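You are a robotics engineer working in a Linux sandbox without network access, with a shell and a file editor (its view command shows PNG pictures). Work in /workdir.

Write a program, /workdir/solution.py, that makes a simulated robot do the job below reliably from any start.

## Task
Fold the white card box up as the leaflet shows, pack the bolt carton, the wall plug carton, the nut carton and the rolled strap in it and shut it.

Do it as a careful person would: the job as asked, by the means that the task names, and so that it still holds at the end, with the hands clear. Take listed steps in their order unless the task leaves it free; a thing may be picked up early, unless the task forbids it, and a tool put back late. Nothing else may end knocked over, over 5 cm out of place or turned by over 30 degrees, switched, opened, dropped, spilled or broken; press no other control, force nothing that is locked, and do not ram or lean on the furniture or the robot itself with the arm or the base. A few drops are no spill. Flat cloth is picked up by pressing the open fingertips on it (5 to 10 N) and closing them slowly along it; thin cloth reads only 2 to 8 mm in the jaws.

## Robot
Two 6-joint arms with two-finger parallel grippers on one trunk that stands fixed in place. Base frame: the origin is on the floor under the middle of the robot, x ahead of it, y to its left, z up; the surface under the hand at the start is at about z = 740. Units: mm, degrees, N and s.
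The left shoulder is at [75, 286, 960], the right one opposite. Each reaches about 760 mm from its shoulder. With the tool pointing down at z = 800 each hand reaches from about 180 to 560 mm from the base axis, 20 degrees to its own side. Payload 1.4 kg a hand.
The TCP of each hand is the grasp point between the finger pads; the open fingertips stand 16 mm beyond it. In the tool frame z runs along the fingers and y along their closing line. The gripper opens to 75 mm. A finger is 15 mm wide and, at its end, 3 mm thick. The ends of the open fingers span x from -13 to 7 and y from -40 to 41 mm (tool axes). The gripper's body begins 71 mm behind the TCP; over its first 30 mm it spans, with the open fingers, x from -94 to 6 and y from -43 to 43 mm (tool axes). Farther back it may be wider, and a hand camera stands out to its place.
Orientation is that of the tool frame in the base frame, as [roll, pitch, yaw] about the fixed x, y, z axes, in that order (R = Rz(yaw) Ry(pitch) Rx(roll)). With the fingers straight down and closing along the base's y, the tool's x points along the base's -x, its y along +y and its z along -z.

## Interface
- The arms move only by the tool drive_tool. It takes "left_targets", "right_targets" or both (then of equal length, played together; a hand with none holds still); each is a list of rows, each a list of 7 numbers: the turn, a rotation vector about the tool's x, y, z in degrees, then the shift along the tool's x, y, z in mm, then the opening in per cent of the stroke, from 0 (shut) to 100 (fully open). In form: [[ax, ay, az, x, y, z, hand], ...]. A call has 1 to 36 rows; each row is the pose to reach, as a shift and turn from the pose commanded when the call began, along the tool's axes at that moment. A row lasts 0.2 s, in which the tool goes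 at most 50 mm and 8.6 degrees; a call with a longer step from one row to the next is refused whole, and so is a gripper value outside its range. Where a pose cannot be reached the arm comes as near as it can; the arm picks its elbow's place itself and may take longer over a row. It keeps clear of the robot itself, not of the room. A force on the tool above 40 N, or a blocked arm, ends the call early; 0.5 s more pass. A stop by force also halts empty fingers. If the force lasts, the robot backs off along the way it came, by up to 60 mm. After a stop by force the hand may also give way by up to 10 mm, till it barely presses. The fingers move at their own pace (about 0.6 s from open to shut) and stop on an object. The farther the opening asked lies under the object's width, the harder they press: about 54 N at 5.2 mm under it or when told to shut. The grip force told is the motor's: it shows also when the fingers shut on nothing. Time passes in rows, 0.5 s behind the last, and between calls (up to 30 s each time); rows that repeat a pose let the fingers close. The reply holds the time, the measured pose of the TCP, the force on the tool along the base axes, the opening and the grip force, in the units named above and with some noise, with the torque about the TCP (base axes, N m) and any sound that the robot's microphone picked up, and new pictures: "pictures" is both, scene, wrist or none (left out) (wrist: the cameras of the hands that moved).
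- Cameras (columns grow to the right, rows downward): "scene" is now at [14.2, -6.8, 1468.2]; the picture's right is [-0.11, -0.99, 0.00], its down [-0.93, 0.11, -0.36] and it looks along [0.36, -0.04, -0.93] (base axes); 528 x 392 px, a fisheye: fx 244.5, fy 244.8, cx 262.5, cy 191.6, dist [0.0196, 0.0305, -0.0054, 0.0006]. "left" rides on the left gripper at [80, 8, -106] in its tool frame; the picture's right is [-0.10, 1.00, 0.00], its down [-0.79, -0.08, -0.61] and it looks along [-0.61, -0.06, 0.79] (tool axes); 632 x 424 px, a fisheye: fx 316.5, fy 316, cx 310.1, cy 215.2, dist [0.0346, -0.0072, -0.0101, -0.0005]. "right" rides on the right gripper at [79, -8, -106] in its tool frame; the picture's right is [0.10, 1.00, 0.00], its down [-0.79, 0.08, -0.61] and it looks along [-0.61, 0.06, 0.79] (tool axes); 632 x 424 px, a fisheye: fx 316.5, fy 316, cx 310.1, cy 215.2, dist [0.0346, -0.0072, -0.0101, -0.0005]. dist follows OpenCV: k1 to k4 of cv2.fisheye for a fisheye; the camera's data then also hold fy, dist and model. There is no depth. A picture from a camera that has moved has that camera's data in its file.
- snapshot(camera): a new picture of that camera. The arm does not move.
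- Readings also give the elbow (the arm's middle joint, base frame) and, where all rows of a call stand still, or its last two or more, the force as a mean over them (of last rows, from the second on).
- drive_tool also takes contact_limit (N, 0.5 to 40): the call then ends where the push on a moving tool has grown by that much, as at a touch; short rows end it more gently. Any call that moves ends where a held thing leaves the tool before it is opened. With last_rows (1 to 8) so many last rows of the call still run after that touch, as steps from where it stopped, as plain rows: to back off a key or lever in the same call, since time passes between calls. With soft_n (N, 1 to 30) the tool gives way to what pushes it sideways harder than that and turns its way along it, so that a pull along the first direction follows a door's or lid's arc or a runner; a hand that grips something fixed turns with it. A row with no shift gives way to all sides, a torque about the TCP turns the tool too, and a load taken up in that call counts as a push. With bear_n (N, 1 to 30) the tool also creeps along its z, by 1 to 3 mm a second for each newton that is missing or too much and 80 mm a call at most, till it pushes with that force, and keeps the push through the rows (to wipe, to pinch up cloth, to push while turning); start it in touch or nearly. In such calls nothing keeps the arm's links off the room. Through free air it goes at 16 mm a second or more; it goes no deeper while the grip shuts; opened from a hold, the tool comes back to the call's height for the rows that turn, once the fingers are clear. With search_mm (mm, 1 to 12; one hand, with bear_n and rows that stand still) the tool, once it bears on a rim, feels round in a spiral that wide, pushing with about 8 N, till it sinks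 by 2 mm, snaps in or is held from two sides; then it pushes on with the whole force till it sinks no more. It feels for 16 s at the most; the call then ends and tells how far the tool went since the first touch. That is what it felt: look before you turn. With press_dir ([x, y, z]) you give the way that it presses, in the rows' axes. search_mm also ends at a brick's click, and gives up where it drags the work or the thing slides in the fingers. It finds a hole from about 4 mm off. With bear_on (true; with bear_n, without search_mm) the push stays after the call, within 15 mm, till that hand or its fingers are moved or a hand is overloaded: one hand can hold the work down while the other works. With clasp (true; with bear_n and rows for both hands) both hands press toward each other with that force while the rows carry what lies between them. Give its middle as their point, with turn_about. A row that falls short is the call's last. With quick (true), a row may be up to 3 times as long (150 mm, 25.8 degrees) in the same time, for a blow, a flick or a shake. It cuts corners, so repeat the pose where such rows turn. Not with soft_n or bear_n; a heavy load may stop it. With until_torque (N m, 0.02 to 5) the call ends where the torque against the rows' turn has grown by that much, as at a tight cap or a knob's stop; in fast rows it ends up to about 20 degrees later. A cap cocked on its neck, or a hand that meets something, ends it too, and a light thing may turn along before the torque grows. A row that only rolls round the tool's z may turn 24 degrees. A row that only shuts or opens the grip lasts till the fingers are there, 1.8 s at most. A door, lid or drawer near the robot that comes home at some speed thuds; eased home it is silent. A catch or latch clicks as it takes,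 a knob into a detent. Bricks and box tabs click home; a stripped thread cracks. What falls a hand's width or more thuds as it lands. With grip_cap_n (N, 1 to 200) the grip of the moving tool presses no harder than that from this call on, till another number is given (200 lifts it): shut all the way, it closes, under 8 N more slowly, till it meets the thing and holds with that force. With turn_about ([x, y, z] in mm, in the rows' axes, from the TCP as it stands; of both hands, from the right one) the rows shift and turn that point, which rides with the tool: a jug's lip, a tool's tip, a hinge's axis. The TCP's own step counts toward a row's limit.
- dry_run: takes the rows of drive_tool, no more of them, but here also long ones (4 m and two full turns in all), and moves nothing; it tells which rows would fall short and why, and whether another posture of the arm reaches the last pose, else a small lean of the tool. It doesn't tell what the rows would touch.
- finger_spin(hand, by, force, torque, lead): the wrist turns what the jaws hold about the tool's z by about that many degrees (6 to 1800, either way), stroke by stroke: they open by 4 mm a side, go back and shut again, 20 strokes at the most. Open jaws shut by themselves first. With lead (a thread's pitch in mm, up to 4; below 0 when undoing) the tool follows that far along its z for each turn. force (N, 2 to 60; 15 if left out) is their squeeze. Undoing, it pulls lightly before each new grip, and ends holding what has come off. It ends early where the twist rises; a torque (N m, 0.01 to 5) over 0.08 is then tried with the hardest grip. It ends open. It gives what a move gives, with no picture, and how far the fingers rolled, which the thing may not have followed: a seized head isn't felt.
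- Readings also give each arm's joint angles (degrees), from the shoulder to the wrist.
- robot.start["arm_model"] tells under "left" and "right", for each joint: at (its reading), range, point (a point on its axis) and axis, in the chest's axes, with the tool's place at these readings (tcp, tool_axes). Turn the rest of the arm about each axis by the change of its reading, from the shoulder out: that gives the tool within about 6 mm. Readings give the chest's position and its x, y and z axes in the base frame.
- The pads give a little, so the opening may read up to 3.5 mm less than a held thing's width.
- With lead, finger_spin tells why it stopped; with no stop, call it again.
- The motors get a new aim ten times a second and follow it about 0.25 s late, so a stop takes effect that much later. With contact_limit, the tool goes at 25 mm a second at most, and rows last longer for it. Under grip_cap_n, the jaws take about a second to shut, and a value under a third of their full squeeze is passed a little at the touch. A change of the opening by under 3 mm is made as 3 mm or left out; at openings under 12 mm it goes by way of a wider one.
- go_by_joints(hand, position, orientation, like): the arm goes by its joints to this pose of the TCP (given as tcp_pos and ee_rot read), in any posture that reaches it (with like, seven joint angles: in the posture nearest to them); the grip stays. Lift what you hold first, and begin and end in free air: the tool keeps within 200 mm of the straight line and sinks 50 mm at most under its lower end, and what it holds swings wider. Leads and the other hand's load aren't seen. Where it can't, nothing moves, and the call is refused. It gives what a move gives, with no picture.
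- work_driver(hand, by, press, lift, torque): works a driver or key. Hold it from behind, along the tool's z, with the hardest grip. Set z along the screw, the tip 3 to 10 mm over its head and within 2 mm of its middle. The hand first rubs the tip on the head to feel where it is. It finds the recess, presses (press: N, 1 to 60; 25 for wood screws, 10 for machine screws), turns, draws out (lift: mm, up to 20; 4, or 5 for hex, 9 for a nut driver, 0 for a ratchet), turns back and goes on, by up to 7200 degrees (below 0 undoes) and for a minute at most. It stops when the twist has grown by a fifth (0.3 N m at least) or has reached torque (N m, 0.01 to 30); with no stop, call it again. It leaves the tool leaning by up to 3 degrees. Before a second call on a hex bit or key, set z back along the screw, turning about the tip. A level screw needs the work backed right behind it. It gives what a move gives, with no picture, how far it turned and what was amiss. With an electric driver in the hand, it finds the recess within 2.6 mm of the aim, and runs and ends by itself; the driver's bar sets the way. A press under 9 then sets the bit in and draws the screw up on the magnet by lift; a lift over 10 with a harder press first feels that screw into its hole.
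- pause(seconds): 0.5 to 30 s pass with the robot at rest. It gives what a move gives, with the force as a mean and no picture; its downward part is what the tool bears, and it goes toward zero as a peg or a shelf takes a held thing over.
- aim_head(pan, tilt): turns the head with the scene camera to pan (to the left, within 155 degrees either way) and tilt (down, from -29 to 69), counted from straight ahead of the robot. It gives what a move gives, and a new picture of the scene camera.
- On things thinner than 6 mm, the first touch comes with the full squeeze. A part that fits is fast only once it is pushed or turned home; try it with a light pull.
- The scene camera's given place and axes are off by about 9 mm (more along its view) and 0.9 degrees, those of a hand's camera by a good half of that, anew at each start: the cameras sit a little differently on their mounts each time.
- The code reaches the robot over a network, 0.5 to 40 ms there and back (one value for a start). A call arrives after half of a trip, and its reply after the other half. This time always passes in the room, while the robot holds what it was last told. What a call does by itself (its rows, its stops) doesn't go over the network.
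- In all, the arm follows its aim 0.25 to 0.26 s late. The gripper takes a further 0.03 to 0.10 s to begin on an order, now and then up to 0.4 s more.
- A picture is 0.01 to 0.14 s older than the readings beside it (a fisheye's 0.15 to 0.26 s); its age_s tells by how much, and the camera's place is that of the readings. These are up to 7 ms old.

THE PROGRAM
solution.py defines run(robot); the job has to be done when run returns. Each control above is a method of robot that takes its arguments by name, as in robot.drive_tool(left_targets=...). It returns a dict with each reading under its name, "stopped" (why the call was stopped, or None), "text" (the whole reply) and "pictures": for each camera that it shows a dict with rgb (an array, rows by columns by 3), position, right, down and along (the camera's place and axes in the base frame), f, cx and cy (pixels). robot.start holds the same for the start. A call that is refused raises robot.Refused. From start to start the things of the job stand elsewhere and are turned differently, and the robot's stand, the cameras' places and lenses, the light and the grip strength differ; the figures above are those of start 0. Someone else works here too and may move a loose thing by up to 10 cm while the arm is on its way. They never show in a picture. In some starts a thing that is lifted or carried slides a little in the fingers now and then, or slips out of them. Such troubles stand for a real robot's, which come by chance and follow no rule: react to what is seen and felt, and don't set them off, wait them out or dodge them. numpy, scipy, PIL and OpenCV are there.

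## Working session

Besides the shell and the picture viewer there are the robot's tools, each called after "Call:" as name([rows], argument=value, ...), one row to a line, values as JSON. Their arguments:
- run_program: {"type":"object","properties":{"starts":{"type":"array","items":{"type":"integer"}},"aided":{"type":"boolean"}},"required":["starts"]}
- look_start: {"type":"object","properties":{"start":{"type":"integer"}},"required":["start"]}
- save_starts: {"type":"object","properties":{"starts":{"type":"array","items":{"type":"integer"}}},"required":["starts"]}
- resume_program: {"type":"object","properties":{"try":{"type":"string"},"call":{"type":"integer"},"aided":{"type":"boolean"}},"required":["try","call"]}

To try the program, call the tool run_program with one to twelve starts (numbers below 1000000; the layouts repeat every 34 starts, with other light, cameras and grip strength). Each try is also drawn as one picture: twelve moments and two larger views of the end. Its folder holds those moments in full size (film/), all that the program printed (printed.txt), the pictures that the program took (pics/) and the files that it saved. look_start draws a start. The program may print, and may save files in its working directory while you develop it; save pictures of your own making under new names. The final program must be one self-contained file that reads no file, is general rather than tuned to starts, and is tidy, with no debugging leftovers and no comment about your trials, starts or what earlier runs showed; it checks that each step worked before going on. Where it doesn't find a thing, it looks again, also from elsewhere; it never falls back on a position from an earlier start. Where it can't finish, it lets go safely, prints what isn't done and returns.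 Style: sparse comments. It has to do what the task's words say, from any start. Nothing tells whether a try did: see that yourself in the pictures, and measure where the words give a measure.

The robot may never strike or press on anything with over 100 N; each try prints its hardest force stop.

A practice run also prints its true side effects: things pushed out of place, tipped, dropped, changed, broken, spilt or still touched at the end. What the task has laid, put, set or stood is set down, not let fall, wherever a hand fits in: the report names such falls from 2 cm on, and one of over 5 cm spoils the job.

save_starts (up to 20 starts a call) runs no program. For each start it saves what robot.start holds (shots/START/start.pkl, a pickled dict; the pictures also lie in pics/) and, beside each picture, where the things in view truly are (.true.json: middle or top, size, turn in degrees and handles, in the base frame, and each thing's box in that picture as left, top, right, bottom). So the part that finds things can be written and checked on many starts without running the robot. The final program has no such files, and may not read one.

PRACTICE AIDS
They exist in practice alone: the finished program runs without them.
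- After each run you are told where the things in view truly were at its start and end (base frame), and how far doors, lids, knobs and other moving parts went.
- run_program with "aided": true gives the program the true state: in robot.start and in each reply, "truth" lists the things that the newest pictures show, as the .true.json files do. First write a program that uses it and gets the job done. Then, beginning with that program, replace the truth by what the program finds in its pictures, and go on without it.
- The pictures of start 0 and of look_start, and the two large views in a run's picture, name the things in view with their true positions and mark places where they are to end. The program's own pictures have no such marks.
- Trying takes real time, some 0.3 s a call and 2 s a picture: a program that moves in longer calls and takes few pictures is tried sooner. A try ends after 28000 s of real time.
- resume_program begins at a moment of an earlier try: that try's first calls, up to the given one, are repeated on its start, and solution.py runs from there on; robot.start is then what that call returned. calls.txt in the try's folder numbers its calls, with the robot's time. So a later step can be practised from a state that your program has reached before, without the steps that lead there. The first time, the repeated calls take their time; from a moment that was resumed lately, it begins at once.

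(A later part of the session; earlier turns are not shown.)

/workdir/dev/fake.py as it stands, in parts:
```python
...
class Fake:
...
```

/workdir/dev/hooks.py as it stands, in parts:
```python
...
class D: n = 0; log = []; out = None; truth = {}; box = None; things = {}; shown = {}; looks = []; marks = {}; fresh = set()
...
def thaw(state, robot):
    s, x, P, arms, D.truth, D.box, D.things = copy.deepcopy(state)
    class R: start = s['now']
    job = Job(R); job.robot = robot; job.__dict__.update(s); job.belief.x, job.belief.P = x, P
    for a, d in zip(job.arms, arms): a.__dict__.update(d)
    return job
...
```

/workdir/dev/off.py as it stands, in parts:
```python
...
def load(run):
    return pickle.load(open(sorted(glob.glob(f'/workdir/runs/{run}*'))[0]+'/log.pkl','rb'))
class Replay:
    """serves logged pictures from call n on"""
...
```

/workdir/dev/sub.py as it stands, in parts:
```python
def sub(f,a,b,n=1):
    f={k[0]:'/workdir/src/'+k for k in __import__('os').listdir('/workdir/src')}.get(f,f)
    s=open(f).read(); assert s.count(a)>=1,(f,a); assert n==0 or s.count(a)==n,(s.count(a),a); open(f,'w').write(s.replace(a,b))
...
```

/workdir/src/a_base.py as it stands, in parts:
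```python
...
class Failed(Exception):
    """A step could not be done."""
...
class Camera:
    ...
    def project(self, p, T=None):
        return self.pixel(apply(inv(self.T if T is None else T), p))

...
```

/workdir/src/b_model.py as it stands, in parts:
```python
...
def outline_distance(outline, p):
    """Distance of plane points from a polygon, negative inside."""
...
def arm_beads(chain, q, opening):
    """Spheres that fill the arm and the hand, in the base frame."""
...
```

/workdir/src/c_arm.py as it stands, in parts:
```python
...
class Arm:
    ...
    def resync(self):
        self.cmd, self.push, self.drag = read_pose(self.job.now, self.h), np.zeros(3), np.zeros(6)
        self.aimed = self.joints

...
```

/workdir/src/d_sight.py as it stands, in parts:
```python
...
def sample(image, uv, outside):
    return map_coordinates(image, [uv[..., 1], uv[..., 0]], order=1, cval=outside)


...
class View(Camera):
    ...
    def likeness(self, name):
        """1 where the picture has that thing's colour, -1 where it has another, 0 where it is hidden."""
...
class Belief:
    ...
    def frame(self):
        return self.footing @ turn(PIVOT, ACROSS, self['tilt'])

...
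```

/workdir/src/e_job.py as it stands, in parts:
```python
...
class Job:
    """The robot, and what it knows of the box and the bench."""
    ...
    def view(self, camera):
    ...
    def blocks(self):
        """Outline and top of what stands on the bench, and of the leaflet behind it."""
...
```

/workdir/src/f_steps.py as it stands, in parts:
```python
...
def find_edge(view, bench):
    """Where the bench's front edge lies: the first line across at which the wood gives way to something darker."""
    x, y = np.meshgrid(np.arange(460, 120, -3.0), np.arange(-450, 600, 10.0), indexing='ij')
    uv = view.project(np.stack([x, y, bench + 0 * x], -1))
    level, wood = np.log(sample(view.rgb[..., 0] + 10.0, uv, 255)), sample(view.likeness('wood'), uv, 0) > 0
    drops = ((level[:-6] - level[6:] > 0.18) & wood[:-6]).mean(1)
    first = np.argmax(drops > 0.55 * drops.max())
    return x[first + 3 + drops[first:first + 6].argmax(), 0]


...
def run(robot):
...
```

```bash
cd /workdir; cat src/d_sight.py
```

```text
NAMES = list(PANELS)
PARENT = np.array([NAMES.index(PANELS[name][0] or name) for name in NAMES])
SLOTS = [np.array([(s * 38, -72), (s * 38, -67), (s * 74, -67), (s * 74, -72)][::s], float) for s in (1, -1)]
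CORNER = np.array([-170, -200])


def label_map():
    """Which panel each square millimetre of the flat blank belongs to, -1 for none."""
    labels = np.full((530, 341), -1, np.int32)
    for k, name in enumerate(NAMES):
        cv2.fillPoly(labels, [np.int32((PANELS[name][3] - CORNER) * 16)], k, shift=4)
    return labels


LABELS = label_map()


def label_at(p):
    i = np.clip(np.nan_to_num(p[..., :2] - CORNER).round(), 0, [340, 529]).astype(int)
    return LABELS[i[..., 1], i[..., 0]]


def make_edges(length=16):
    """Short pieces of the blank's cut edges and creases."""
    rows = []
    for k, name in enumerate(NAMES):
        parent, at, axis, outline = PANELS[name]
        for ring in [outline] + SLOTS * (parent is None):
            for a, b in zip(ring, np.roll(ring, -1, 0)):
                size = np.linalg.norm(b - a)
                if size < 9:
                    continue
                t, n = (b - a) / size, int(np.ceil(size / length))
                out = np.array([t[1], -t[0]])
                for s in (np.arange(n) + 0.5) / n:
                    p = a + t * (1.5 + s * (size - 3))
                    other = label_at(p + 1.6 * out) if ring is outline else -1
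                    if other < 0 or NAMES[other] == parent:
                        rows.append([k, other >= 0, *p, CARD / 2, *(t * (size - 3) / n / 2), 0, *out, 0])
    rows = np.array(rows)
    return rows[:, 0].astype(int), rows[:, 1] > 0, rows[:, 2:5], rows[:, 5:8], rows[:, 8:]


EDGE_PANEL, EDGE_CREASE, EDGE_AT, EDGE_HALF, EDGE_OUT = make_edges()


def carried_by(name):
    return [name] + [n for k in NAMES if PANELS[k][0] == name for n in carried_by(k)]


EDGE_ON = {name: np.isin(EDGE_PANEL, [NAMES.index(n) for n in carried_by(name)]) for name in NAMES}


def first_card(eye, points, poses, *skip):
    """The first panel along each ray from the eye through the points (-1 for none), and how far off it is."""
    rays = points - eye
    rays /= np.linalg.norm(rays, axis=1)[:, None]
    first, nearest = np.full(len(points), -1), np.full(len(points), np.inf)
    for k, T in enumerate(poses):
        e, d = (eye - T[:3, 3]) @ T[:3, :3], rays @ T[:3, :3]
        t = (CARD / 2 - e[2]) / (d[:, 2] + 1e-9)
        hit = (t > 0) & (t < nearest) & (label_at(e + t[:, None] * d) == k)
        for panels in skip:
            hit &= panels != k
        first[hit], nearest[hit] = k, t[hit]
    return first, nearest


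def tucked_away(angles):
    """Marks the panels that lie out of sight between or behind others."""
    names = []
    if angles['wall'] > 75 and angles['top'] + angles['inner'] > 160:
        names += ['near front ear', 'far front ear']
    if angles['back'] > 75 and angles['lid'] > 80:
        names += ['near wing', 'far wing', 'near back ear', 'far back ear', 'flap', 'inner']
    return np.isin(NAMES, names)


def sample(image, uv, outside):
    return map_coordinates(image, [uv[..., 1], uv[..., 0]], order=1, cval=outside)


RIM = 1.09
FAINT = 0.045
NEUTRAL = 0.35
# Logarithms of red over green and of blue over green, counted from white.
COLOURS = {'card': (0, 0), 'board': (-0.22, -0.1), 'wood': (0.2, -0.38), 'chipboard': (0.36, -0.85),
           'bolt carton': (-0.38, 0.45), 'wall plug carton': (0.15, -1.2), 'nut carton': (0.85, -0.12),
           'rolled strap': (0.68, -1.0)}


class View(Camera):
    """A picture made ready for finding the card's edges in it."""

    def __init__(self, pic, arm):
        super().__init__(pic)
        self.arm, self.name, self.read = arm, arm.h if arm else 'scene', self.T
        self.grey = cv2.GaussianBlur(self.rgb[..., 2].astype(np.float32), (0, 0), 0.7) + 12
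        level = np.log(cv2.GaussianBlur(self.rgb.astype(np.float32), (0, 0), 0.8) + 6)
        self.hue, self.warmth = level[..., [0, 2]] - level[..., 1:2], level[..., 0] - level[..., 2]
        if arm:
            self.on_tool, self.bare = inv(read_pose(arm.job.now, arm.h)) @ self.T, arm.joints - arm.zero

    def mask(self, balls):
        """Notes where the robot hides the view."""
        hidden = np.zeros(self.grey.shape, np.uint8)
        q = apply(inv(self.T), balls[:, :3])
        far = np.linalg.norm(q, axis=1)
        keep = (far > np.maximum(1.1 * balls[:, 3], 60)) & (q[:, 2] > 0.15 * far)
        for (u, v), r in zip(self.pixel(q[keep]), np.arcsin(balls[keep, 3] / far[keep]) * self.f[0]):
            cv2.circle(hidden, (int(u), int(v)), int(1.1 * r + 2), 1, -1)
        rgb = self.rgb.astype(int)
        dark = (rgb.max(2) < 0.42 * np.percentile(rgb.max(2), 92)) & (rgb[..., 0] < 1.3 * rgb[..., 2] + 6)
        dark = cv2.dilate(cv2.morphologyEx(dark.astype(np.uint8), cv2.MORPH_OPEN, np.ones((7, 7))), np.ones((5, 5)))
        near = cv2.dilate(hidden, np.ones((31, 31)))
        v, u = np.indices(hidden.shape)
        rim = np.hypot(u - self.c[0], v - self.c[1]) > RIM * self.f[0]
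        self.hidden = (hidden | (dark & near) | rim).astype(np.float32)

    def edges(self, frame, angles):
        """The pieces of edge that should show: index, place, pixel, half length and normal in pixels, and
        whether it is known that the normal points to the darker side."""
        poses, eye = np.array(list(unfold(frame, angles).values())), self.T[:3, 3]
        bend = np.array([angles.get(n, 0) for n in NAMES])[EDGE_PANEL]
        i = np.flatnonzero((~EDGE_CREASE | (bend > 30)) & ~tucked_away(angles)[EDGE_PANEL])
        own, crease = EDGE_PANEL[i], EDGE_CREASE[i]
        joined = np.where(crease, PARENT[own], own)
        p, half, out = (np.einsum('nij,nj->ni', poses[own, :3, :3], x[i]) for x in (EDGE_AT, EDGE_HALF, EDGE_OUT))
        p += poses[own, :3, 3]
        far = np.linalg.norm(eye - p, axis=1)
        across = np.cross(half, eye - p)
        across *= (np.sign((across * out).sum(1)) / (np.linalg.norm(across, axis=1) + 1e-9))[:, None]
        beyond = first_card(eye, p + across * (3 + far / 150)[:, None], poses)[0]
        # Faces are the brighter the more they look upward, and a cut edge is dark.
        side = np.sign(((eye - poses[:, :3, 3]) * poses[:, :3, 2]).sum(1))
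        face = poses[:, :3, 2] * side[:, None]
        lighter = np.where(beyond < 0, 1, face[own, 2] - face[beyond, 2])
        cut = ~crease & ((out * (eye - p)).sum(1) > 0.25 * far)
        sure, sign = cut | (np.abs(lighter) > 0.45), np.where(lighter < -0.45, -1, 1)
        corner = (face[own] + face[joined]) / np.maximum(1 + (face[own] * face[joined]).sum(1), 0.5)[:, None]
        p = p + CARD / 2 * np.where((side[own] == side[joined])[:, None], corner * np.where(cut, sign, 1)[:, None], across)
        clear = first_card(eye, p, poses, own, joined)[1] > far - 3
        uv = self.project(p)
        t = self.project(p + half) - uv
        size = np.linalg.norm(t, axis=1)
        normal = t[:, ::-1] * [1, -1] / (size[:, None] + 1e-9)
        normal *= (sign * np.sign(((self.project(p + across) - uv) * normal).sum(1)))[:, None]
        ok = clear & (sure | ~crease) & (size > 0.8) & (sample(self.hidden, uv, 1) < 0.5)
        return [x[ok] for x in (i, p, uv, t, normal, sure)]

    def contrast(self, uv, t, normal, sure, reach):
        """Offsets along the normals and the step in brightness at each; NaN where it is hidden."""
        s = np.arange(-reach - 1, reach + 1.01, 0.5)
        q = uv[:, None, None] + s[:, None, None] * normal[:, None, None] + np.linspace(-1, 1, 7)[:, None] * t[:, None, None]
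        level, warmth = (sample(image, q, 1).mean(2) for image in (self.grey, self.warmth))
        step = (level[:, :-4] - level[:, 4:]) / np.maximum(level[:, :-4], level[:, 4:])
        step = np.where(sure[:, None], np.maximum(step + 0.6 * (warmth[:, 4:] - warmth[:, :-4]), -0.35 * step), np.abs(step))
        hidden = sample(self.hidden, q[:, :, ::3], 1).max(2) > 0.1
        return s[2:-2], np.where(hidden[:, :-4] | hidden[:, 4:], np.nan, step)

    def support(self, t, sure, step):
        """What each step in brightness tells for an edge there, or against it."""
        worth = np.minimum(np.linalg.norm(t, axis=1) / 5, 1) * np.where(sure, 1, 0.4)
        return np.nan_to_num(np.clip(step / np.where(sure, 0.28, 0.18)[:, None], 0, 1) - NEUTRAL) * worth[:, None]

    def whitest(self):
        """Hue of the palest things in view."""
        blue, usable = self.rgb[..., 2], (self.hidden == 0) & (self.rgb.max(2) < 250)
        return np.median(self.hue[usable & (blue >= np.percentile(blue[usable], 95))], 0)

    def likeness(self, name):
        """1 where the picture has that thing's colour, -1 where it has another, 0 where it is hidden."""
        gaps = {k: np.linalg.norm(self.hue - self.white - np.float32(c), axis=2) for k, c in COLOURS.items()}
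        own = gaps.pop(name)
        like = np.clip((np.min(list(gaps.values()), 0) - own) / 0.12, -1, 1)
        like[self.rgb.max(2) < (0.4 if name == 'card' else 0.12) * np.percentile(self.rgb.max(2), 95)] = -1
        if name in ITEMS:
            like = cv2.morphologyEx(like, cv2.MORPH_CLOSE, np.ones((7, 7) if self.arm else (3, 3)))
        return (like * (1 - self.hidden)).astype(np.float32)

    def match(self, like, shape, at, reach, cell, yaws, rim):
        """Best place for a shape (sets of points, each a convex piece) on the level plane through `at`:
        gives its score, from -1 to 1, and its pose."""
        eye = self.T[:3, 3]
        z = at[2] + min(ITEM_HEIGHT, np.median(np.vstack(shape)[:, 2]))

        def shadow(p):
            return (eye + (p - eye) * (z - eye[2]) / np.minimum(p[:, 2:] - eye[2], -20) - at)[:, :2] / cell
        shadows = [[shadow(apply(pose(at, rz(yaw)), piece)) for piece in shape] for yaw in yaws]
        m, n = int(max(np.abs(np.vstack(s)).max() for s in shadows) + rim / cell) + 2, int(reach / cell)
        x, y = np.meshgrid(*[np.arange(-m - n, m + n + 1) * cell] * 2)
        flat = sample(like, self.project(np.stack([at[0] + x, at[1] + y, z + 0 * x], -1)), 0)
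        best = -1, None
        for yaw, pieces in zip(yaws, shadows):
            inside = np.zeros((2 * m + 1,) * 2, np.float32)
            for piece in pieces:
                cv2.fillConvexPoly(inside, cv2.convexHull(np.int32((piece + m) * 16)), 1, shift=4)
            around = cv2.dilate(inside, cv2.getStructuringElement(cv2.MORPH_ELLIPSE, (2 * int(rim / cell) + 1,) * 2)) - inside
            scores = cv2.matchTemplate(flat, (inside / inside.sum() - around / around.sum()) / 2, cv2.TM_CCORR)
            _, score, _, (i, j) = cv2.minMaxLoc(scores)
            if score > best[0]:
                best = score, pose(at + [(i - n) * cell, (j - n) * cell, 0], rz(yaw))
        return best

    def find(self, name, shape, at, reach, cell, yaws, rim):
        """A coarse match, then a fine one."""
        like = self.likeness(name)
        _, T = self.match(like, shape, np.asarray(at, float), reach, cell, yaws, rim)
        near = yaw_of(T) + np.linspace(-1, 1, 9) * (yaws[1] - yaws[0]) if len(yaws) > 1 else yaws
        return self.match(like, shape, T[:3, 3], 8 * cell, cell / 2.5, near, rim)

    def fingertip(self, guess):
        """Pixel of the dark fingertip's end near the guess, or None."""
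        u, v = np.int32(guess) - [24, 26]
        window = cv2.resize(self.rgb[v:v + 56, u:u + 48].max(2).astype(np.float32), None, fx=4, fy=4,
                            interpolation=cv2.INTER_CUBIC)
        dark, light = np.percentile(window, [5, 60])
        _, labels, stats, _ = cv2.connectedComponentsWithStats((window < (dark + light) / 2).astype(np.uint8))
        if light < 2.5 * dark or len(stats) < 2:
            return None
        k = 1 + stats[1:, 4].argmax()
        top = stats[k, 1]
        columns = np.flatnonzero(labels[min(top + 12, 223)] == k)
        if top > 4 and 27 <= len(columns) <= 40:
            return np.array([u + columns.mean() / 4 - 0.375, v + top / 4 - 0.5])


SLACK = np.array([0.1, 0.13, 0.16, 0.4, 0.4, 0.4])
PIVOT = np.array([0, -78.0, 0])


class Belief:
    """Where the box is, how it is folded, and how far off the arms' readings and the cameras' mounts are."""

    def __init__(self):
        spreads = {'box': [1, 1, 1], 'tilt': [0.05], 'bench': [3], 'scene mount': [5, 5, 7, 0.7, 0.7, 0.7]}
        for h in HANDS:
            spreads.update({h + ' zero': [1, 1, 1, 1.8, 1.8, 2.5], h + ' slack': SLACK,
                            h + ' mount': [3, 3, 4, 0.4, 0.4, 0.4]})
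        spreads.update({name: [0.3] for name in NAMES[1:]})
        ends = np.cumsum([len(s) for s in spreads.values()])
        self.index = {k: np.arange(e - len(s), e) for (k, s), e in zip(spreads.items(), ends)}
        self.x = np.zeros(ends[-1])
        self.P = np.diag(np.concatenate(list(spreads.values())) ** 2.0)
        self['bench'] = 740

    def __getitem__(self, key):
        x = self.x[self.index[key]]
        return x if len(x) > 1 else x[0]

    def __setitem__(self, key, value):
        self.x[self.index[key]] = value

    def copy(self):
        twin = Belief()
        twin.x, twin.P = self.x.copy(), self.P.copy()
        return twin

    def reset(self, key, value, spread):
        i = self.index[key]
        self.x[i], self.P[i], self.P[:, i] = value, 0, 0
        self.P[i, i] = np.square(spread)

    def loosen(self, key, spread, keep=1.0):
        i = self.index[key]
        self.x[i] *= keep
        self.P[i] *= keep
        self.P[:, i] *= keep
        self.P[i, i] += np.square(spread)

    @property
    def footing(self):
        x, y, yaw = self['box']
        return pose([x, y, self['bench']], rz(yaw))

    @property
    def frame(self):
        return self.footing @ turn(PIVOT, ACROSS, self['tilt'])

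    @property
    def angles(self):
        return {name: self[name] for name in NAMES[1:]}

    def aim_view(self, view):
        """Puts the view's camera where it is believed to be. Gives the motions that its unknowns stand for."""
        T, moves, h = view.read, [], view.name
        if view.arm:
            tool, pts, axes = view.arm.chain.fk(view.bare + self[h + ' zero'] + self[h + ' slack'])
            T = tool @ view.on_tool
            moves = [(i, p, a) for k in (' zero', ' slack') for i, p, a in zip(self.index[h + k], pts, axes)]
        view.T = T = T @ pose(self[h + ' mount'][:3], rot(self[h + ' mount'][3:]))
        return moves + list(zip(self.index[h + ' mount'], [None] * 3 + [T[:3, 3]] * 3, [*T[:3, :3].T] * 2))

    def slopes(self, view, moves, p, normal, i=None):
        """How far each point moves along its normal in the picture with each unknown."""
        uv = view.project(p)
        g = np.stack([((view.project(p + 0.1 * e) - uv) * normal).sum(1) * 10 for e in np.eye(3)], 1)

        def slope(at, axis):
            return g @ axis if at is None else np.radians((np.cross(axis, p - at) * g).sum(1))
        J = np.zeros((len(p), len(self.x)))
        for k, at, axis in moves:
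            J[:, k] = -slope(at, axis)
        if i is not None:
            F = self.footing
            J[:, self.index['box']] = np.c_[g[:, :2], slope(F[:3, 3], UP)]
            J[:, self.index['tilt'][0]] = slope(apply(F, PIVOT), F[:3, 0])
            J[:, self.index['bench']] = g[:, 2:]
            for name, T in list(unfold(self.frame, self.angles).items())[1:]:
                _, at, axis, _ = PANELS[name]
                J[:, self.index[name][0]] = EDGE_ON[name][i] * slope(apply(T, at), T[:3, :3] @ axis)
        return J

    def fit_fingers(self, view):
        """Learns where a hand's camera sits from the tips of its open fingers."""
        for side in (-1, 1):
            moves = self.aim_view(view)[-6:]
            mount = self[view.name + ' mount']
            p = apply(view.T @ inv(view.on_tool @ pose(mount[:3], rot(mount[3:]))), [[6.5, side * 40, 16]] * 2)
            guess = view.project(p[0])
            seen = view.fingertip(guess)
            if seen is not None:
                J = self.slopes(view, moves, p, np.eye(2))
                weight = np.linalg.inv(J @ self.P @ J.T + 0.8 * np.eye(2))
                if (seen - guess) @ weight @ (seen - guess) < 16:
                    gain = self.P @ J.T @ weight
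                    self.x, self.P = self.x + gain @ (seen - guess), self.P - gain @ J @ self.P

    def measure(self, views, reach):
        """For all pieces of edge in view: slopes, offsets, steps in brightness, support and distance."""
        parts = []
        for view in views:
            moves = self.aim_view(view)
            i, p, uv, t, normal, sure = view.edges(self.frame, self.angles)
            s, step = view.contrast(uv, t, normal, sure, reach)
            parts.append((self.slopes(view, moves, p, normal, i), np.nan_to_num(step), view.support(t, sure, step),
                          np.linalg.norm(p - view.T[:3, 3], axis=1)))
        return s, *(np.concatenate(x) for x in zip(*parts))

    def fit(self, views):
        """Fits the model's edges to the pictures: a random search first, then least squares.
        Gives the support found and the share of the edges that showed."""
        x0, weight, random = self.x.copy(), np.linalg.inv(self.P), np.random.default_rng(0)
        P, reach = self.P, np.inf
        while reach > 9:
            J = self.measure(views, 1)[1]
            if len(J) < 6:
                self.x = x0
                return 0.0, 0.0
            reach = int(np.clip(3 * np.percentile(np.sqrt(((J @ P) * J).sum(1)), 85), 4, min(90, reach / 2)))
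            s, J, _, support, _ = self.measure(views, reach)
            best, widths = np.zeros((1, len(x0))), np.maximum(reach / np.array([4, 8, 14]), 1.2)
            for width in widths:
                d = np.arange(-int(3 * width), int(3 * width) + 1)[None] / 2
                table = grey_dilation(support, structure=-0.35 * (d / width) ** 2)
                table[:, [0, -1]] = 0
                draws = random.normal(size=(2400, len(x0))) @ np.linalg.cholesky(P).T
                dx = np.vstack([best, np.resize(best, draws.shape) + draws * random.uniform(0.3, 1.3, (2400, 1))])
                k = np.clip((dx @ J.T - s[0]) * 2 + 0.5, 0, len(s) - 1).astype(int)
                off = self.x - x0 + dx
                score = table[np.arange(len(J)), k].sum(1) - 0.5 * ((off @ weight) * off).sum(1) * 0.35
                best, P = dx[np.argsort(-score)[:12]], self.narrowed(weight, J, width)
            self.x, P = self.x + best[0], self.narrowed(weight, J, 1.5 * widths[-1])
        for reach in (5, 3, 2.5):
            s, J, step, support, far = self.measure(views, np.ceil(reach))
            peak = (step >= np.roll(step, 1, 1)) & (step >= np.roll(step, -1, 1)) & (step > FAINT)
            peak[:, [0, -1]] = False
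            k = (peak * np.sqrt(np.clip(step, 0, 0.5)) * np.maximum(0, 1 - 0.6 * (s / reach) ** 2)).argmax(1)
            n = np.flatnonzero(k > 0)
            a, b, c = (step[n, k[n] + d] for d in (-1, 0, 1))
            J, miss = J[n], s[k[n]] + 0.25 * (a - c) / (a - 2 * b + c - 1e-9)
            noise = np.hypot(reach / 4, 200 / far[n]) * np.clip(0.15 / b, 1, 2)
            dx = np.zeros(len(x0))
            for soft in (9, 3, 1.5, 1):
                w = 1 / (noise ** 2 + (miss - J @ dx) ** 2 / soft)
                P = np.linalg.inv(weight + (J.T * w) @ J)
                dx = P @ (J.T @ (w * miss) - weight @ (self.x - x0))
            self.x = self.x + dx
        self.P = (P + P.T) / 2
        total, share = self.judge(views)
        return total - 0.17 * (self.x - x0) @ weight @ (self.x - x0), share

    @staticmethod
    def narrowed(weight, J, width):
        P = np.linalg.inv(weight + J.T @ J * 4 / (len(J) * width ** 2))
        return (P + P.T) / 2

    def judge(self, views):
        total, most = 0.0, 1e-9
        for view in views:
            self.aim_view(view)
            _, _, uv, t, normal, sure = view.edges(self.frame, self.angles)
            step = view.contrast(uv, t, normal, sure, 1.5)[1]
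            total += view.support(t, sure, step).max(1).sum()
            most += view.support(t, sure, step * 0 + 1).max(1).sum()
        return total, total / most
```

```bash
cd /workdir; cat dev/fake.py; cat dev/off.py dev/sub.py; cat dev/mk.sh; ls runs | tail -8
```

```text
"""Kinematic stand-in for the robot: fake.py layouts... ; checks reach and clearances offline."""
import sys,pickle,os,inspect,numpy as np
sys.path.insert(0,'/workdir')
import solution as S
from scipy.spatial.transform import Rotation as Rot
LY=pickle.load(open('/workdir/dev/layouts.pkl','rb'))
class Fake:
    class Refused(Exception): pass
    def __init__(s,n=0):
        s.start=pickle.load(open(f'/workdir/shots/{n}/start.pkl','rb')); s.r=dict(s.start); s.r['text']=''; s.r['pictures']={}; s.r['stopped']=None
        s.ch={h:S.Chain(s.start,h) for h in S.HANDS}; s.q={h:s.ch[h].at for h in S.HANDS}; s.cmd={h:S.read_pose(s.r,h) for h in S.HANDS}
    def drive_tool(s,**k):
        for h in S.HANDS:
            rows=k.get(h+'_targets')
            if not rows: continue
            assert len(rows)<=36,len(rows)
            A=s.cmd[h]
            for w in rows:
                T=A@S.pose(w[3:6],S.rot(w[:3])); s.q[h],e=s.ch[h].ik(T,s.q[h])
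            s.cmd[h]=T; s.r=dict(s.r); g=w[6]*.75; at=S.where()
            s.r[h+'_opening']=9 if 2<g<7 else 22 if 'carry' in at and round(g)==15 else g
            s.r[h+'_tcp_pos']=T[:3,3]; s.r[h+'_ee_rot']=Rot.from_matrix(T[:3,:3]).as_euler('xyz',degrees=True); s.r[h+'_joint angles']=np.insert(s.q[h],2,0)
        return s.r
    def __getattr__(s,n): return lambda **k:s.r
def after(name,effect):
    f=getattr(S,name)
    def dev_g(job,*a,**k):
        r=f(job,*a,**k); effect(job,*a); return r
    setattr(S,name,dev_g)
def put(job,**k):
    for n,v in k.items(): job.belief[n.replace('_',' ')]=v
after('lift_side',lambda j,a,s,*_: put(j,**{'near_side' if s<0 else 'far_side':24}))
after('bend_side',lambda j,a,s,*_: put(j,**{'near_side' if s<0 else 'far_side':84}))
after('fold_ear',lambda j,a,s,t,side,ear: put(j,**{ear:88}))
after('lift_front',lambda j,*_: put(j,wall=15)); after('crease_top',lambda j,*_: put(j,top=55,wall=13))
after('lock_tabs',lambda j,*_: setattr(j,'clicks',j.clicks+2))
after('fold_wing',lambda j,a,s,w,*_: put(j,**{w:85})); after('bend_flap',lambda j,*_: put(j,back=32,lid=25,flap=56)); after('tuck_flap',lambda j,*_: put(j,lid=80,flap=92)); after('press_lid',lambda j,*_: put(j,lid=92,flap=88))
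S.Job.look=lambda *a,**k:None; S.Job.view=lambda *a:None; S.Belief.fit_fingers=lambda *a:None; S.Job.spot=lambda *a:True
after('roll_front',lambda j,*_: put(j,top=72,inner=106)); S.take_stock=lambda job:None
def survey(job):
    t=LY[N]; b=t['white card box']; job.belief['box']=[*b['centre'][:2],b['yaw']]
    for a in job.arms: job.park(a)
    job.edge=t['edge'] or 210; job.board=S.pose([*t['fittings board']['centre'][:2],752],S.rz(t['fittings board']['yaw']))
    for k in S.ITEMS: job.items[k]=S.pose([*t[k]['centre'][:2],752],S.rz(t[k]['yaw']))
S.STEPS[0]=(survey,''); S.RESUME=None; S.UNTIL=''; S.save=lambda:None
if __name__=='__main__':
    for N in map(int,sys.argv[1:]):
        os.makedirs(f'/tmp/fk/{N}',exist_ok=True); os.chdir(f'/tmp/fk/{N}'); print('layout',N,LY[N]['edge'],end=': ')
        S.run(Fake(N)); W={}
        for l in open('notes.txt'):
            if 'LOW' in l:
                k=tuple(l.split()[3:5]); v=np.array(l.split('[')[2].split(']')[0].split(),float); W[k]=np.minimum(W.get(k,v),v)
            elif 'FAILED' in l: print(l[:200],end='')
        for k,v in W.items(): print('  ',*k,*[f'{n}={x:.0f}' for n,x,m in zip('elbow gap limit plate block'.split(),v,[30,15,1,4,3]) if x<m],flush=True)
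"""offline replay helpers for the new logs"""
import sys,glob,pickle,time,numpy as np
sys.path.insert(0,'/workdir')
exec(''.join(open(f).read() for f in sorted(glob.glob('/workdir/src/?_*.py')))+open('/workdir/dev/hooks.py').read())
_v=open('/workdir/dev/vt2.py').read(); exec(_v[_v.index('def truth'):_v.index('def make_view')]+_v[_v.index('def draw'):_v.index('def old_logs')])
D.out=sys.stdout
def load(run):
    return pickle.load(open(sorted(glob.glob(f'/workdir/runs/{run}*'))[0]+'/log.pkl','rb'))
class Replay:
    """serves logged pictures from call n on"""
    class Refused(Exception): pass
    def __init__(s,L,n): s.L=[l for l in L if l['n']>n]
    def snapshot(s,camera):
        for l in s.L:
            if l['name']!='snapshot': break
            if camera in l['now']['pictures']: return {**l['now'],'text':''}
        raise Failed('no such picture')
def job_at(L,K,n):
    """job as of just before the picture of call n"""
    k=next((k for k in K if k['n0']<n<=k['n']),None)
    if k: job=thaw(k['state'],Replay(L,k['n0'])); D.n=k['n0']; return job,k
    k=[k for k in K if k['n']<n][-1]; job=thaw(k['after'],Replay(L,n-1)); D.n=n-1
    for l in L:
        if k['n']<l['n']<n: job.now.update(l['now']); last=l
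    for a in job.arms:
        if not last['push'][a.h].any(): a.resync()
    return job,None
def sub(f,a,b,n=1):
    f={k[0]:'/workdir/src/'+k for k in __import__('os').listdir('/workdir/src')}.get(f,f)
    s=open(f).read(); assert s.count(a)>=1,(f,a); assert n==0 or s.count(a)==n,(s.count(a),a); open(f,'w').write(s.replace(a,b))
def cut(f,a,b,new):
    f={k[0]:'/workdir/src/'+k for k in __import__('os').listdir('/workdir/src')}.get(f,f)
    s=open(f).read(); assert s.count(a)==1,(s.count(a),a); i=s.index(a); j=s.index(b,i+1); open(f,'w').write(s[:i]+new+s[j:])
#!/bin/sh
# mk.sh [until] [run step] : development build
cd /workdir; cat src/?_*.py dev/hooks.py > solution.py
echo "UNTIL = '$1'" >> solution.py
if [ -n "$2" ]; then r=$(basename $(ls -d runs/$2* | head -1)); echo "RESUME = ('$r', '$3')" >> solution.py; python3 -c "
import pickle; print('resume', '$r', pickle.load(open('runs/$r/state.pkl','rb'))['$3'][0])"; else echo "RESUME = None" >> solution.py; fi
echo "WATCH = '$4'" >> solution.py; python3 -c "import solution"
061_start0
062_start0
063_start1
063_start10
063_start16
063_start8
064_start8
065_start1
```

```bash
cd /workdir; cat dev/hook*.py | head -170; ls dev
```

```text
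# ---- development hooks
import pickle, os, copy, time, traceback, sys
np.set_printoptions(suppress=True, linewidth=220, precision=1)
SHORT = {'left side': 'near side', 'right side': 'far side', 'left front ear': 'near front ear', 'right front ear': 'far front ear', 'left back ear': 'near back ear', 'right back ear': 'far back ear', 'front wall': 'wall', 'wall top': 'top', 'inner wall': 'inner', 'back wall': 'back', 'lid': 'lid', 'lid flap': 'flap', 'left lid wing': 'near wing', 'right lid wing': 'far wing'}
def abbr(k): return k if ' ' not in k else ''.join(w[0] for w in k.split())
WATCH = ''
class D: n = 0; log = []; out = None; truth = {}; box = None; things = {}; shown = {}; looks = []; marks = {}; fresh = set()
def note(*a):
    D.out.write(f'[{D.n}] ' + ' '.join(str(x) for x in a) + '\n'); D.out.flush()
def where(skip=2):
    f, names = sys._getframe(skip), []
    while f and f.f_code.co_name not in ('run', 'dev_run'):
        if f.f_code.co_name not in ('<lambda>', 'insist', 'look', 'call', 'send', 'move', 'play', 'act') and not f.f_code.co_name.startswith('dev_'): names.append(f.f_code.co_name)
        f = f.f_back
    return '<'.join(names[:3])
def freeze(job):
    s = {k: v for k, v in job.__dict__.items() if k not in ('robot', 'arms', 'left', 'right', 'views', 'belief', 'now')}
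    s['now'] = {k: v for k, v in job.now.items() if k not in ('pictures', 'truth')}
    return copy.deepcopy((s, job.belief.x, job.belief.P, [{k: v for k, v in a.__dict__.items() if k not in ('job', 'chain')} for a in job.arms], D.truth, D.box, D.things))
def thaw(state, robot):
    s, x, P, arms, D.truth, D.box, D.things = copy.deepcopy(state)
    class R: start = s['now']
    job = Job(R); job.robot = robot; job.__dict__.update(s); job.belief.x, job.belief.P = x, P
    for a, d in zip(job.arms, arms): a.__dict__.update(d)
    return job
_call, _look, _spot, _rows, _travel, _send = Job.call, Job.look, Job.spot, Arm.rows, Job.travel, Arm.send
def dev_call(job, control, **k):
    r = _call(job, control, **k); D.n += 1
    for t in r.get('truth', []) if r.get('pictures') else []:
        if 'now' in t: D.truth[SHORT.get(t['name'][15:], t['name'])] = t['now']; D.fresh.add(SHORT.get(t['name'][15:]))
        elif t['name'] == 'white card box':
            G = pose(t['centre'], rz(t['yaw']) @ rx(t['tilt'])) @ pose([0, 0, -1.5]) @ inv(turn(PIVOT, ACROSS, t['tilt'])); D.box = np.array([*G[:2, 3], t['yaw'], t['tilt']])
        else: D.things[t['name']] = t
    for l in r['text'].split('\n'):
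        if 'out of reach' in l or l.startswith(('heard', 'stopped')): note('  !!', where(), l[:150])
    if r.get('stopped') == 'stopped by force': note('  !!', where(), 'late stop', r.get('stops so far'))
    D.log.append(dict(n=D.n, name=control, at=where(), now={k: v for k, v in r.items() if k not in ('text',)}, cmd={a.h: a.cmd for a in job.arms}, want={a.h: a.goal for a in job.arms}, tool={a.h: a.tool for a in job.arms}, push={a.h: a.push for a in job.arms}, frame=job.frame, opening={a.h: a.opening for a in job.arms}))
    if WATCH and control == 'drive_tool' and where().split('<')[0] == WATCH.split(':')[0]:
        for c in WATCH.split(':')[1:]: dev_call(job, 'snapshot', camera=c)
    return r
def dev_look(job, *cams, **k):
    state, n0 = freeze(job), D.n; D.fresh = set(); t = time.time()
    _look(job, *cams, **k)
    D.looks.append(dict(n0=n0, n=D.n, state=state, cams=cams, args=k, after=freeze(job), at=where()))
    report(job, ''.join(v.name[0] for v in job.views))
def report(job, cams):
    b = job.belief; q = b.judge(job.views); est = np.r_[b['box'], b['tilt']]; bits = []
    for name in NAMES[1:]:
        tr = D.truth.get(name) if name in D.fresh else None
        if abs(b[name] - D.shown.get(name, 0)) > 2.5 or tr is not None and abs(tr - b[name]) > 4:
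            bits.append(f'{abbr(name)}={b[name]:.0f}' + (f'({tr:.0f})' + '*' * int(abs(tr - b[name]) > 6) if tr is not None else '')); D.shown[name] = b[name]
    note(where(3), cams, 'q %.0f %.2f' % q, est.round().astype(int), 'err', (est - D.box) if D.box is not None else '', *bits)
def dev_spot(job, name, view, at, reach):
    ok = _spot(job, name, view, at, reach); t = D.things.get(name); T = job.items.get(name)
    note(where(), 'spot', name, view.name, ok and T[:3, 3].round(), ok and t and ('err', T[:3, 3] + 11 * UP - t['centre'], round((yaw_of(T) - t['yaw'] + 90) % 180 - 90), 'tilt', t.get('tilt')))
    return ok
def dev_rows(arm, *a):
    rows = _rows(arm, *a); worst = np.full(5, 999.); other = arm.other.beads(); q = arm.readings; blocks = arm.job.blocks(); held = [b for n, b in zip([0] * (len(blocks) - len(arm.job.items)) + list(arm.job.items), blocks) if not n or not any(k in where() for k in ('carry', 'pull', 'shut', 'close'))]
    for G, gap in rows[::2] + rows[-1:]:
        q, _ = arm.chain.ik(G, q); balls = arm_beads(arm.chain, q + arm.zero, gap)
        worst = np.minimum(worst, [q[2], bead_gap(balls, other), min((q - arm.chain.lo).min(), (arm.chain.hi - q).min()), plate_gap(balls), block_gap(balls, held)])
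    if (worst < [30, 15, 1, 4, 3]).any(): note('  LOW elbow/gap/limit/plate/block', where(), arm.h, worst, q)
    return rows
Job.call, Job.look, Job.spot, Arm.rows = dev_call, dev_look, dev_spot, dev_rows
def save():
    pickle.dump(D.marks, open('state.pkl', 'wb')); pickle.dump((D.log, D.looks), open('log.pkl', 'wb'))
def run(robot):
    D.out = open('notes.txt', 'w'); first = 0; D.n, D.log, D.looks, D.truth, D.box, D.things, D.shown, D.marks = 0, [], [], {}, None, {}, {}, {}
    names = [s.__name__ for s, _ in STEPS]
    if RESUME:
        D.marks = pickle.load(open(f'/workdir/runs/{RESUME[0]}/state.pkl', 'rb')); first = names.index(RESUME[1])
        D.n, state = D.marks[RESUME[1]]; job = thaw(state, robot); D.marks = {k: v for k, v in D.marks.items() if k in names[:first]}
    else: job = Job(robot)
    for step, _ in STEPS[first:]:
        D.marks[step.__name__] = D.n, freeze(job); note('==', step.__name__, 'clock', job.now['clock'])
        if step.__name__ == UNTIL: break
        try: step(job)
        except Exception as e:
            note('FAILED', repr(e), '' if isinstance(e, Failed) else traceback.format_exc()); print('FAILED in', step.__name__, repr(e)); break
    else: print('all steps done'); note('DONE')
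    save()
    if not UNTIL: withdraw(job)
arm.py
base.py
bel0.pkl
cal.pkl
devbot.py
devlib.py
exp.sh
exp0.py
exp1.py
exp10.py
exp11.py
exp12.py
exp13.py
exp14.py
exp15.py
exp16.py
exp17.py
exp18.py
exp19.py
exp2.py
exp20.py
exp21.py
exp22.py
exp23.py
exp3.py
exp4.py
exp5.py
exp6.py
exp7.py
exp8.py
exp9.py
fake.py
fits0.pkl
hooks.py
hsearch.py
layouts.pkl
lg.py
lib1.py
lib2.py
lib3.py
lib4.py
lib5.py
m_starts.py
mk.sh
model.py
off.py
plan.py
pv.py
show.py
sight.py
sub.py
t_arm.py
t_cal.py
t_cal2.py
t_cal3.py
t_find.py
t_fit0.py
t_fr.py
t_fr2.py
t_grip.py
t_h1.py
t_k.py
t_kin.py
t_lay.py
t_p1.py
t_p2.py
t_pk.py
t_r1.py
t_reach.py
t_rect.py
t_sh.py
t_tip.py
t_v1.py
t_v2.py
t_v3.py
t_w.py
t_w2.py
t_w3.py
t_w4.py
t_w5.py
t_w6.py
t_w7.py
vt.py
vt2.py
```

```bash
cd /workdir; sh dev/mk.sh; python3 dev/fake.py 1; grep LOW /tmp/fk/1/notes.txt | cut -c1-200; python3 - <<'E'
import pickle,numpy as np
L=pickle.load(open('/workdir/dev/layouts.pkl','rb'))
for n in range(34):
    t=L[n]; print(n,t['edge'],np.round(t['white card box']['centre'][:2]),round(t['white card box']['yaw']),'board',np.round(t['fittings board']['centre'][:2]),round(t['fittings board']['yaw']))
E
```

```text
layout 1 310.0: all steps done
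   hold<fold_ears right block=-12
   lift_front<start<fold_front right elbow=17
   travel<approach<lock_tabs left elbow=30
   pull<carry<pack right block=-3
[45]   LOW elbow/gap/limit/plate/block hold<fold_ears right [102.7 240.1  57.3  66.  -12. ] [ 35.4  55.8 104.1  -9.4  68.3  56.2]
[84]   LOW elbow/gap/limit/plate/block lift_front<start<fold_front right [16.6 97.2 14.2 66.  44.4] [46.7 75.6 16.6 72.8 64.8 39. ]
[105]   LOW elbow/gap/limit/plate/block travel<approach<lock_tabs left [ 29.6  29.9   4.4  66.  135.2] [ 18.8  48.8  69.5  69.2  87.7 -71.1]
[199]   LOW elbow/gap/limit/plate/block pull<carry<pack right [ 76.8 423.9  32.   66.   -1.7] [ 17.9  38.6 103.8  23.8  89.9  86. ]
[213]   LOW elbow/gap/limit/plate/block pull<carry<pack right [ 68.7 507.2  31.5  66.   -1.8] [12.8 60.3 70.9 20.4 87.9 85.2]
[214]   LOW elbow/gap/limit/plate/block pull<carry<pack right [ 71.2 412.6  29.7  66.   -2.9] [ 18.2  33.4 121.7  -1.7  90.4  88.3]
0 310.0 [452.  74.] -4 board [ 522. -247.] -79
1 310.0 [439. 238.] 1 board [524. -89.] -106
2 260.0 [378. 232.] 1 board [453. -96.] -96
3 260.0 [450. 240.] 4 board [552. -86.] 107
4 260.0 [415. 117.] 2 board [ 451. -235.] -107
5 310.0 [474.  98.] 15 board [ 510. -210.] -92
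6 310.0 [445.  88.] -9 board [ 525. -218.] -100
7 260.0 [402. 169.] -14 board [ 431. -146.] -93
8 310.0 [430. 139.] 2 board [ 622. -126.] 106
9 260.0 [438. 267.] 6 board [465. -72.] 102
10 210.0 [343. 126.] 8 board [ 397. -167.] -82
11 310.0 [474. 171.] 0 board [ 497. -173.] -74
12 260.0 [428. 228.] 10 board [ 576. -101.] -80
13 260.0 [405. 223.] 1 board [ 585. -148.] -83
14 260.0 [433. 188.] -3 board [ 490. -138.] 90
15 260.0 [404. 123.] -14 board [ 562. -195.] 172
16 360.0 [516.  -6.] 20 board [ 594. -288.] -77
17 260.0 [378. 173.] 0 board [ 454. -201.] -97
18 310.0 [462. 156.] 19 board [ 526. -181.] -86
19 310.0 [483.  52.] -6 board [ 548. -250.] -99
20 310.0 [447. 211.] -4 board [ 606. -145.] 87
21 210.0 [335. 207.] -1 board [ 537. -125.] 95
22 260.0 [442. 207.] -7 board [ 533. -129.] 71
23 260.0 [379. 165.] -2 board [ 571. -177.] 101
24 210.0 [392. 106.] 4 board [ 435. -214.] -98
25 310.0 [475. 208.] 3 board [ 515. -128.] 97
26 310.0 [474. 213.] 7 board [516. -79.] -76
27 360.0 [509.  89.] 15 board [ 604. -240.] -81
28 310.0 [488. 113.] 12 board [ 550. -243.] -101
29 310.0 [470.  57.] 13 board [ 509. -281.] -89
30 210.0 [336. 129.] 0 board [ 384. -187.] -98
31 310.0 [496. 131.] -3 board [ 473. -172.] 76
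32 210.0 [397. 108.] 3 board [ 505. -248.] 90
33 310.0 [450. 274.] -16 board [512. -96.] -99
```

```bash
cd /workdir; cat > /tmp/t.py <<'E'
import sys; sys.path.insert(0,'/workdir/dev'); sys.argv=['x']
import fake as F, numpy as np, os
S=F.S
oh=S.hold
def dev_h(job,arm,p,R,force,opening=0):
    oh(job,arm,p,R,force,opening)
    if p[1]==-174:
        for name,q in (('aimed',arm.aimed),('read',arm.readings)):
            b=S.arm_beads(arm.chain,q,0)
            g=[(np.hypot(np.maximum(S.outline_distance(o,b[:,:2]),0),np.maximum(b[:,2]-t,0))-b[:,3]) for o,t in job.blocks()]
            k=int(np.argmin([x.min() for x in g])); i=g[k].argmin(); print(name,k,len(g),g[k][i],b[i], 'lean',np.degrees(np.arccos(-R[2,2])), job.frame[:3,3])
        raise S.Failed('x')
S.hold=dev_h
for n in (1,3,10,26):
    F.N=n; os.chdir('/tmp/fk'); S.run(F.Fake(n))
E
python3 /tmp/t.py
```

```text
aimed 9 11 10.40993127117694 [461.7 -17.8 784.8  12. ] lean 48.0 [395. 269. 740.]
read 0 11 -12.0 [443.8 -46.8 747.7  12. ] lean 48.0 [395. 269. 740.]
FAILED in fold_ears Failed('x')
aimed 7 11 8.769498266571098 [459.6 -49.7 792.2  12. ] lean 48.0 [395. 245. 740.]
read 0 11 -12.0 [444.3 -69.2 750.1  12. ] lean 48.0 [395. 245. 740.]
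FAILED in fold_ears Failed('x')
aimed 0 11 28.320931437099063 [436.7 -41.8 784.8  12. ] lean 48.0 [370. 245. 740.]
read 0 11 -12.0 [419.7 -69.7 751.8  12. ] lean 48.0 [370. 245. 740.]
FAILED in fold_ears Failed('x')
aimed 9 11 5.267776706206632 [462.5 -38.8 791.3  12. ] lean 44.0 [395. 245. 740.]
read 9 11 -12.0 [449.9 -50.9 767.9  12. ] lean 44.0 [395. 245. 740.]
FAILED in fold_ears Failed('x')
```

```bash
cd /workdir; cat > /tmp/t.py <<'E'
exec(open('/workdir/dev/off.py').read())
LY=pickle.load(open('/workdir/dev/layouts.pkl','rb'))
def prof(view,bench):
    x, y = np.meshgrid(np.arange(460, 120, -3.0), np.arange(-450, 600, 10.0), indexing='ij')
    uv = view.project(np.stack([x, y, bench + 0 * x], -1))
    level, wood = np.log(sample(view.rgb[..., 0] + 10.0, uv, 255)), sample(view.likeness('wood'), uv, 0) > 0
    drops = ((level[:-6] - level[6:] > 0.18) & wood[:-6]).mean(1)
    from scipy.signal import find_peaks
    pk=find_peaks(drops,height=0.06,distance=6)[0]
    return [(int(x[i+3,0]),round(drops[i],2)) for i in pk], wood.mean(1)[::10].round(2)
for run in ('063_start1/','063_start8','063_start10','063_start16'):
    L,K=pickle.load(open(f'/workdir/runs/{run}/log.pkl','rb'))
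    for l in L:
        if 'take_stock' in l['at'] and l['name']=='snapshot':
            kk=[k for k in K if k['n']<l['n']]
            job=thaw((kk[-1]['after'] if kk else K[0]['state']),Replay(L,l['n']-1)); job.now.update(l['now'])
            for a in job.arms: a.resync()
            v=job.view('scene'); print(run,l['n'],LY[int(run.split('start')[1].strip('/'))]['edge'],find_edge(v,job.belief['bench']),*prof(v,job.belief['bench']))
            if run=='063_start1/' and not kk: cv2.imwrite('/workdir/pics/m.png',cv2.resize(v.rgb[...,::-1],None,fx=2,fy=2))
for n in range(34):
    st=pickle.load(open(f'/workdir/shots/{n}/start.pkl','rb'))
    class R:
        start=st
        def snapshot(s,camera): return {**st,'text':''}
    job=Job(R()); v=job.view('scene'); print(n,LY[n]['edge'],find_edge(v,740),prof(v,740)[0])
E
python3 /tmp/t.py | sed 's/np.float64//g' | cut -c1-260
```

```text
063_start1/ 6 310.0 295.0 [(436, (0.08)), (295, (0.59)), (226, (0.09)), (184, (0.38))] [0.3 0.3 0.4 0.5 0.5 0.6 0.4 0.9 0.9 0.5 0.  0. ]
063_start1/ 79 310.0 310.0 [(448, (0.08)), (310, (0.5)), (232, (0.07)), (199, (0.3))] [0.3 0.3 0.4 0.5 0.5 0.5 0.3 0.6 0.6 0.2 0.  0. ]
063_start8 6 310.0 301.0 [(301, (0.6)), (253, (0.1)), (217, (0.07)), (187, (0.26))] [0.5 0.4 0.5 0.5 0.5 0.6 0.4 0.9 0.8 0.2 0.  0. ]
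063_start8 63 310.0 292.0 [(289, (0.48)), (205, (0.07)), (181, (0.25))] [0.5 0.5 0.5 0.5 0.5 0.5 0.5 0.5 0.6 0.2 0.  0. ]
063_start10 6 210.0 202.0 [(199, (0.59)), (181, (0.13))] [0.2 0.2 0.2 0.3 0.3 0.3 0.3 0.6 0.6 0.2 0.  0. ]
063_start16 6 360.0 337.0 [(337, (0.49)), (310, (0.15)), (280, (0.08)), (241, (0.11)), (181, (0.43))] [0.1 0.3 0.4 0.5 0.6 0.3 0.8 0.7 0.6 0.4 0.  0. ]
063_start16 63 360.0 364.0 [(364, (0.5)), (301, (0.07)), (259, (0.11)), (199, (0.47))] [0.5 0.5 0.5 0.5 0.3 0.5 0.5 0.3 0.3 0.  0.  0. ]
0 310.0 307.0 [(307, (0.65)), (247, (0.49)), (223, (0.07)), (199, (0.13))]
1 310.0 322.0 [(322, (0.5)), (286, (0.07)), (244, (0.08)), (208, (0.23))]
2 260.0 268.0 [(424, (0.07)), (406, (0.07)), (265, (0.53)), (244, (0.1)), (199, (0.48))]
3 260.0 259.0 [(394, (0.07)), (259, (0.47)), (235, (0.08)), (190, (0.12))]
4 260.0 247.0 [(244, (0.75)), (214, (0.1)), (190, (0.41))]
5 310.0 304.0 [(304, (0.71)), (259, (0.09)), (223, (0.13)), (205, (0.21))]
6 310.0 298.0 [(298, (0.56)), (265, (0.09)), (220, (0.13)), (187, (0.08))]
7 260.0 244.0 [(244, (0.67)), (211, (0.11)), (187, (0.66))]
8 310.0 310.0 [(307, (0.6)), (256, (0.08)), (226, (0.09)), (190, (0.27))]
9 260.0 253.0 [(421, (0.09)), (397, (0.07)), (253, (0.98)), (229, (0.07)), (193, (0.46))]
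10 210.0 232.0 [(229, (0.38))]
11 310.0 292.0 [(292, (0.82)), (250, (0.3)), (217, (0.08)), (187, (0.23))]
12 260.0 244.0 [(244, (0.7)), (187, (0.29))]
13 260.0 268.0 [(268, (0.66)), (238, (0.3)), (205, (0.6))]
14 260.0 256.0 [(256, (0.8)), (220, (0.09)), (196, (0.71))]
15 260.0 250.0 [(244, (0.5)), (196, (0.41))]
16 360.0 352.0 [(352, (0.34)), (334, (0.36)), (259, (0.11))]
17 260.0 262.0 [(259, (0.49)), (226, (0.15)), (193, (0.67))]
18 310.0 301.0 [(301, (0.54)), (265, (0.11)), (235, (0.1)), (187, (0.17))]
19 310.0 313.0 [(313, (0.69)), (271, (0.1)), (232, (0.1)), (196, (0.12))]
20 310.0 316.0 [(316, (0.65)), (259, (0.19)), (199, (0.19))]
21 210.0 223.0 [(220, (0.52))]
22 260.0 253.0 [(253, (0.86)), (220, (0.08)), (187, (0.57))]
23 260.0 271.0 [(271, (0.5)), (235, (0.11)), (202, (0.61))]
24 210.0 223.0 [(325, (0.07)), (220, (0.87))]
25 310.0 301.0 [(301, (0.88)), (250, (0.46)), (211, (0.12)), (193, (0.17))]
26 310.0 301.0 [(442, (0.07)), (301, (0.73)), (277, (0.17)), (244, (0.09)), (190, (0.14))]
27 360.0 337.0 [(337, (0.5)), (292, (0.11)), (256, (0.1)), (172, (0.08))]
28 310.0 340.0 [(340, (0.46)), (277, (0.1)), (235, (0.1))]
29 310.0 313.0 [(313, (0.7)), (253, (0.07)), (211, (0.46))]
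30 210.0 211.0 [(211, (0.44))]
31 310.0 310.0 [(310, (0.83)), (256, (0.54)), (226, (0.13)), (205, (0.28))]
32 210.0 217.0 [(217, (0.85)), (196, (0.55))]
33 310.0 298.0 [(298, (0.71)), (253, (0.08)), (214, (0.1)), (193, (0.22))]
```

View /workdir/pics/m.png

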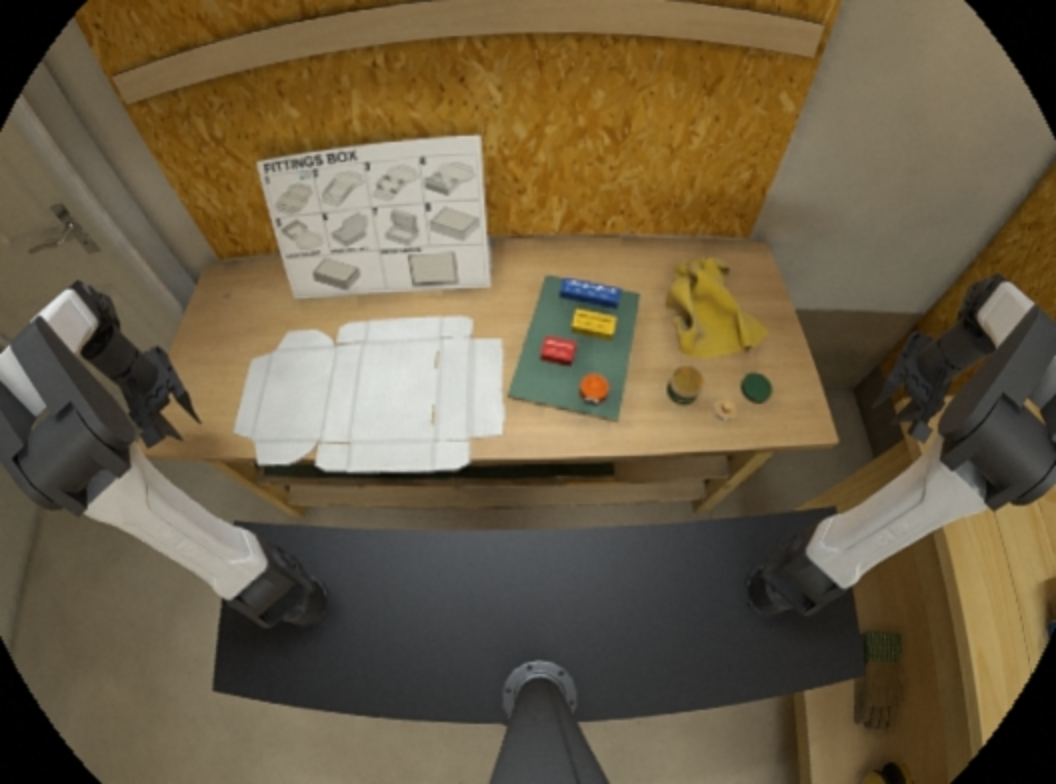

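```bash
cd /workdir; python3 - <<'E'
exec(open('dev/sub.py').read())
sub('f','drops > 0.55 * drops.max()','drops > min(0.28, 0.55 * drops.max())')
E
sh dev/mk.sh
```

```text
(no output)
```

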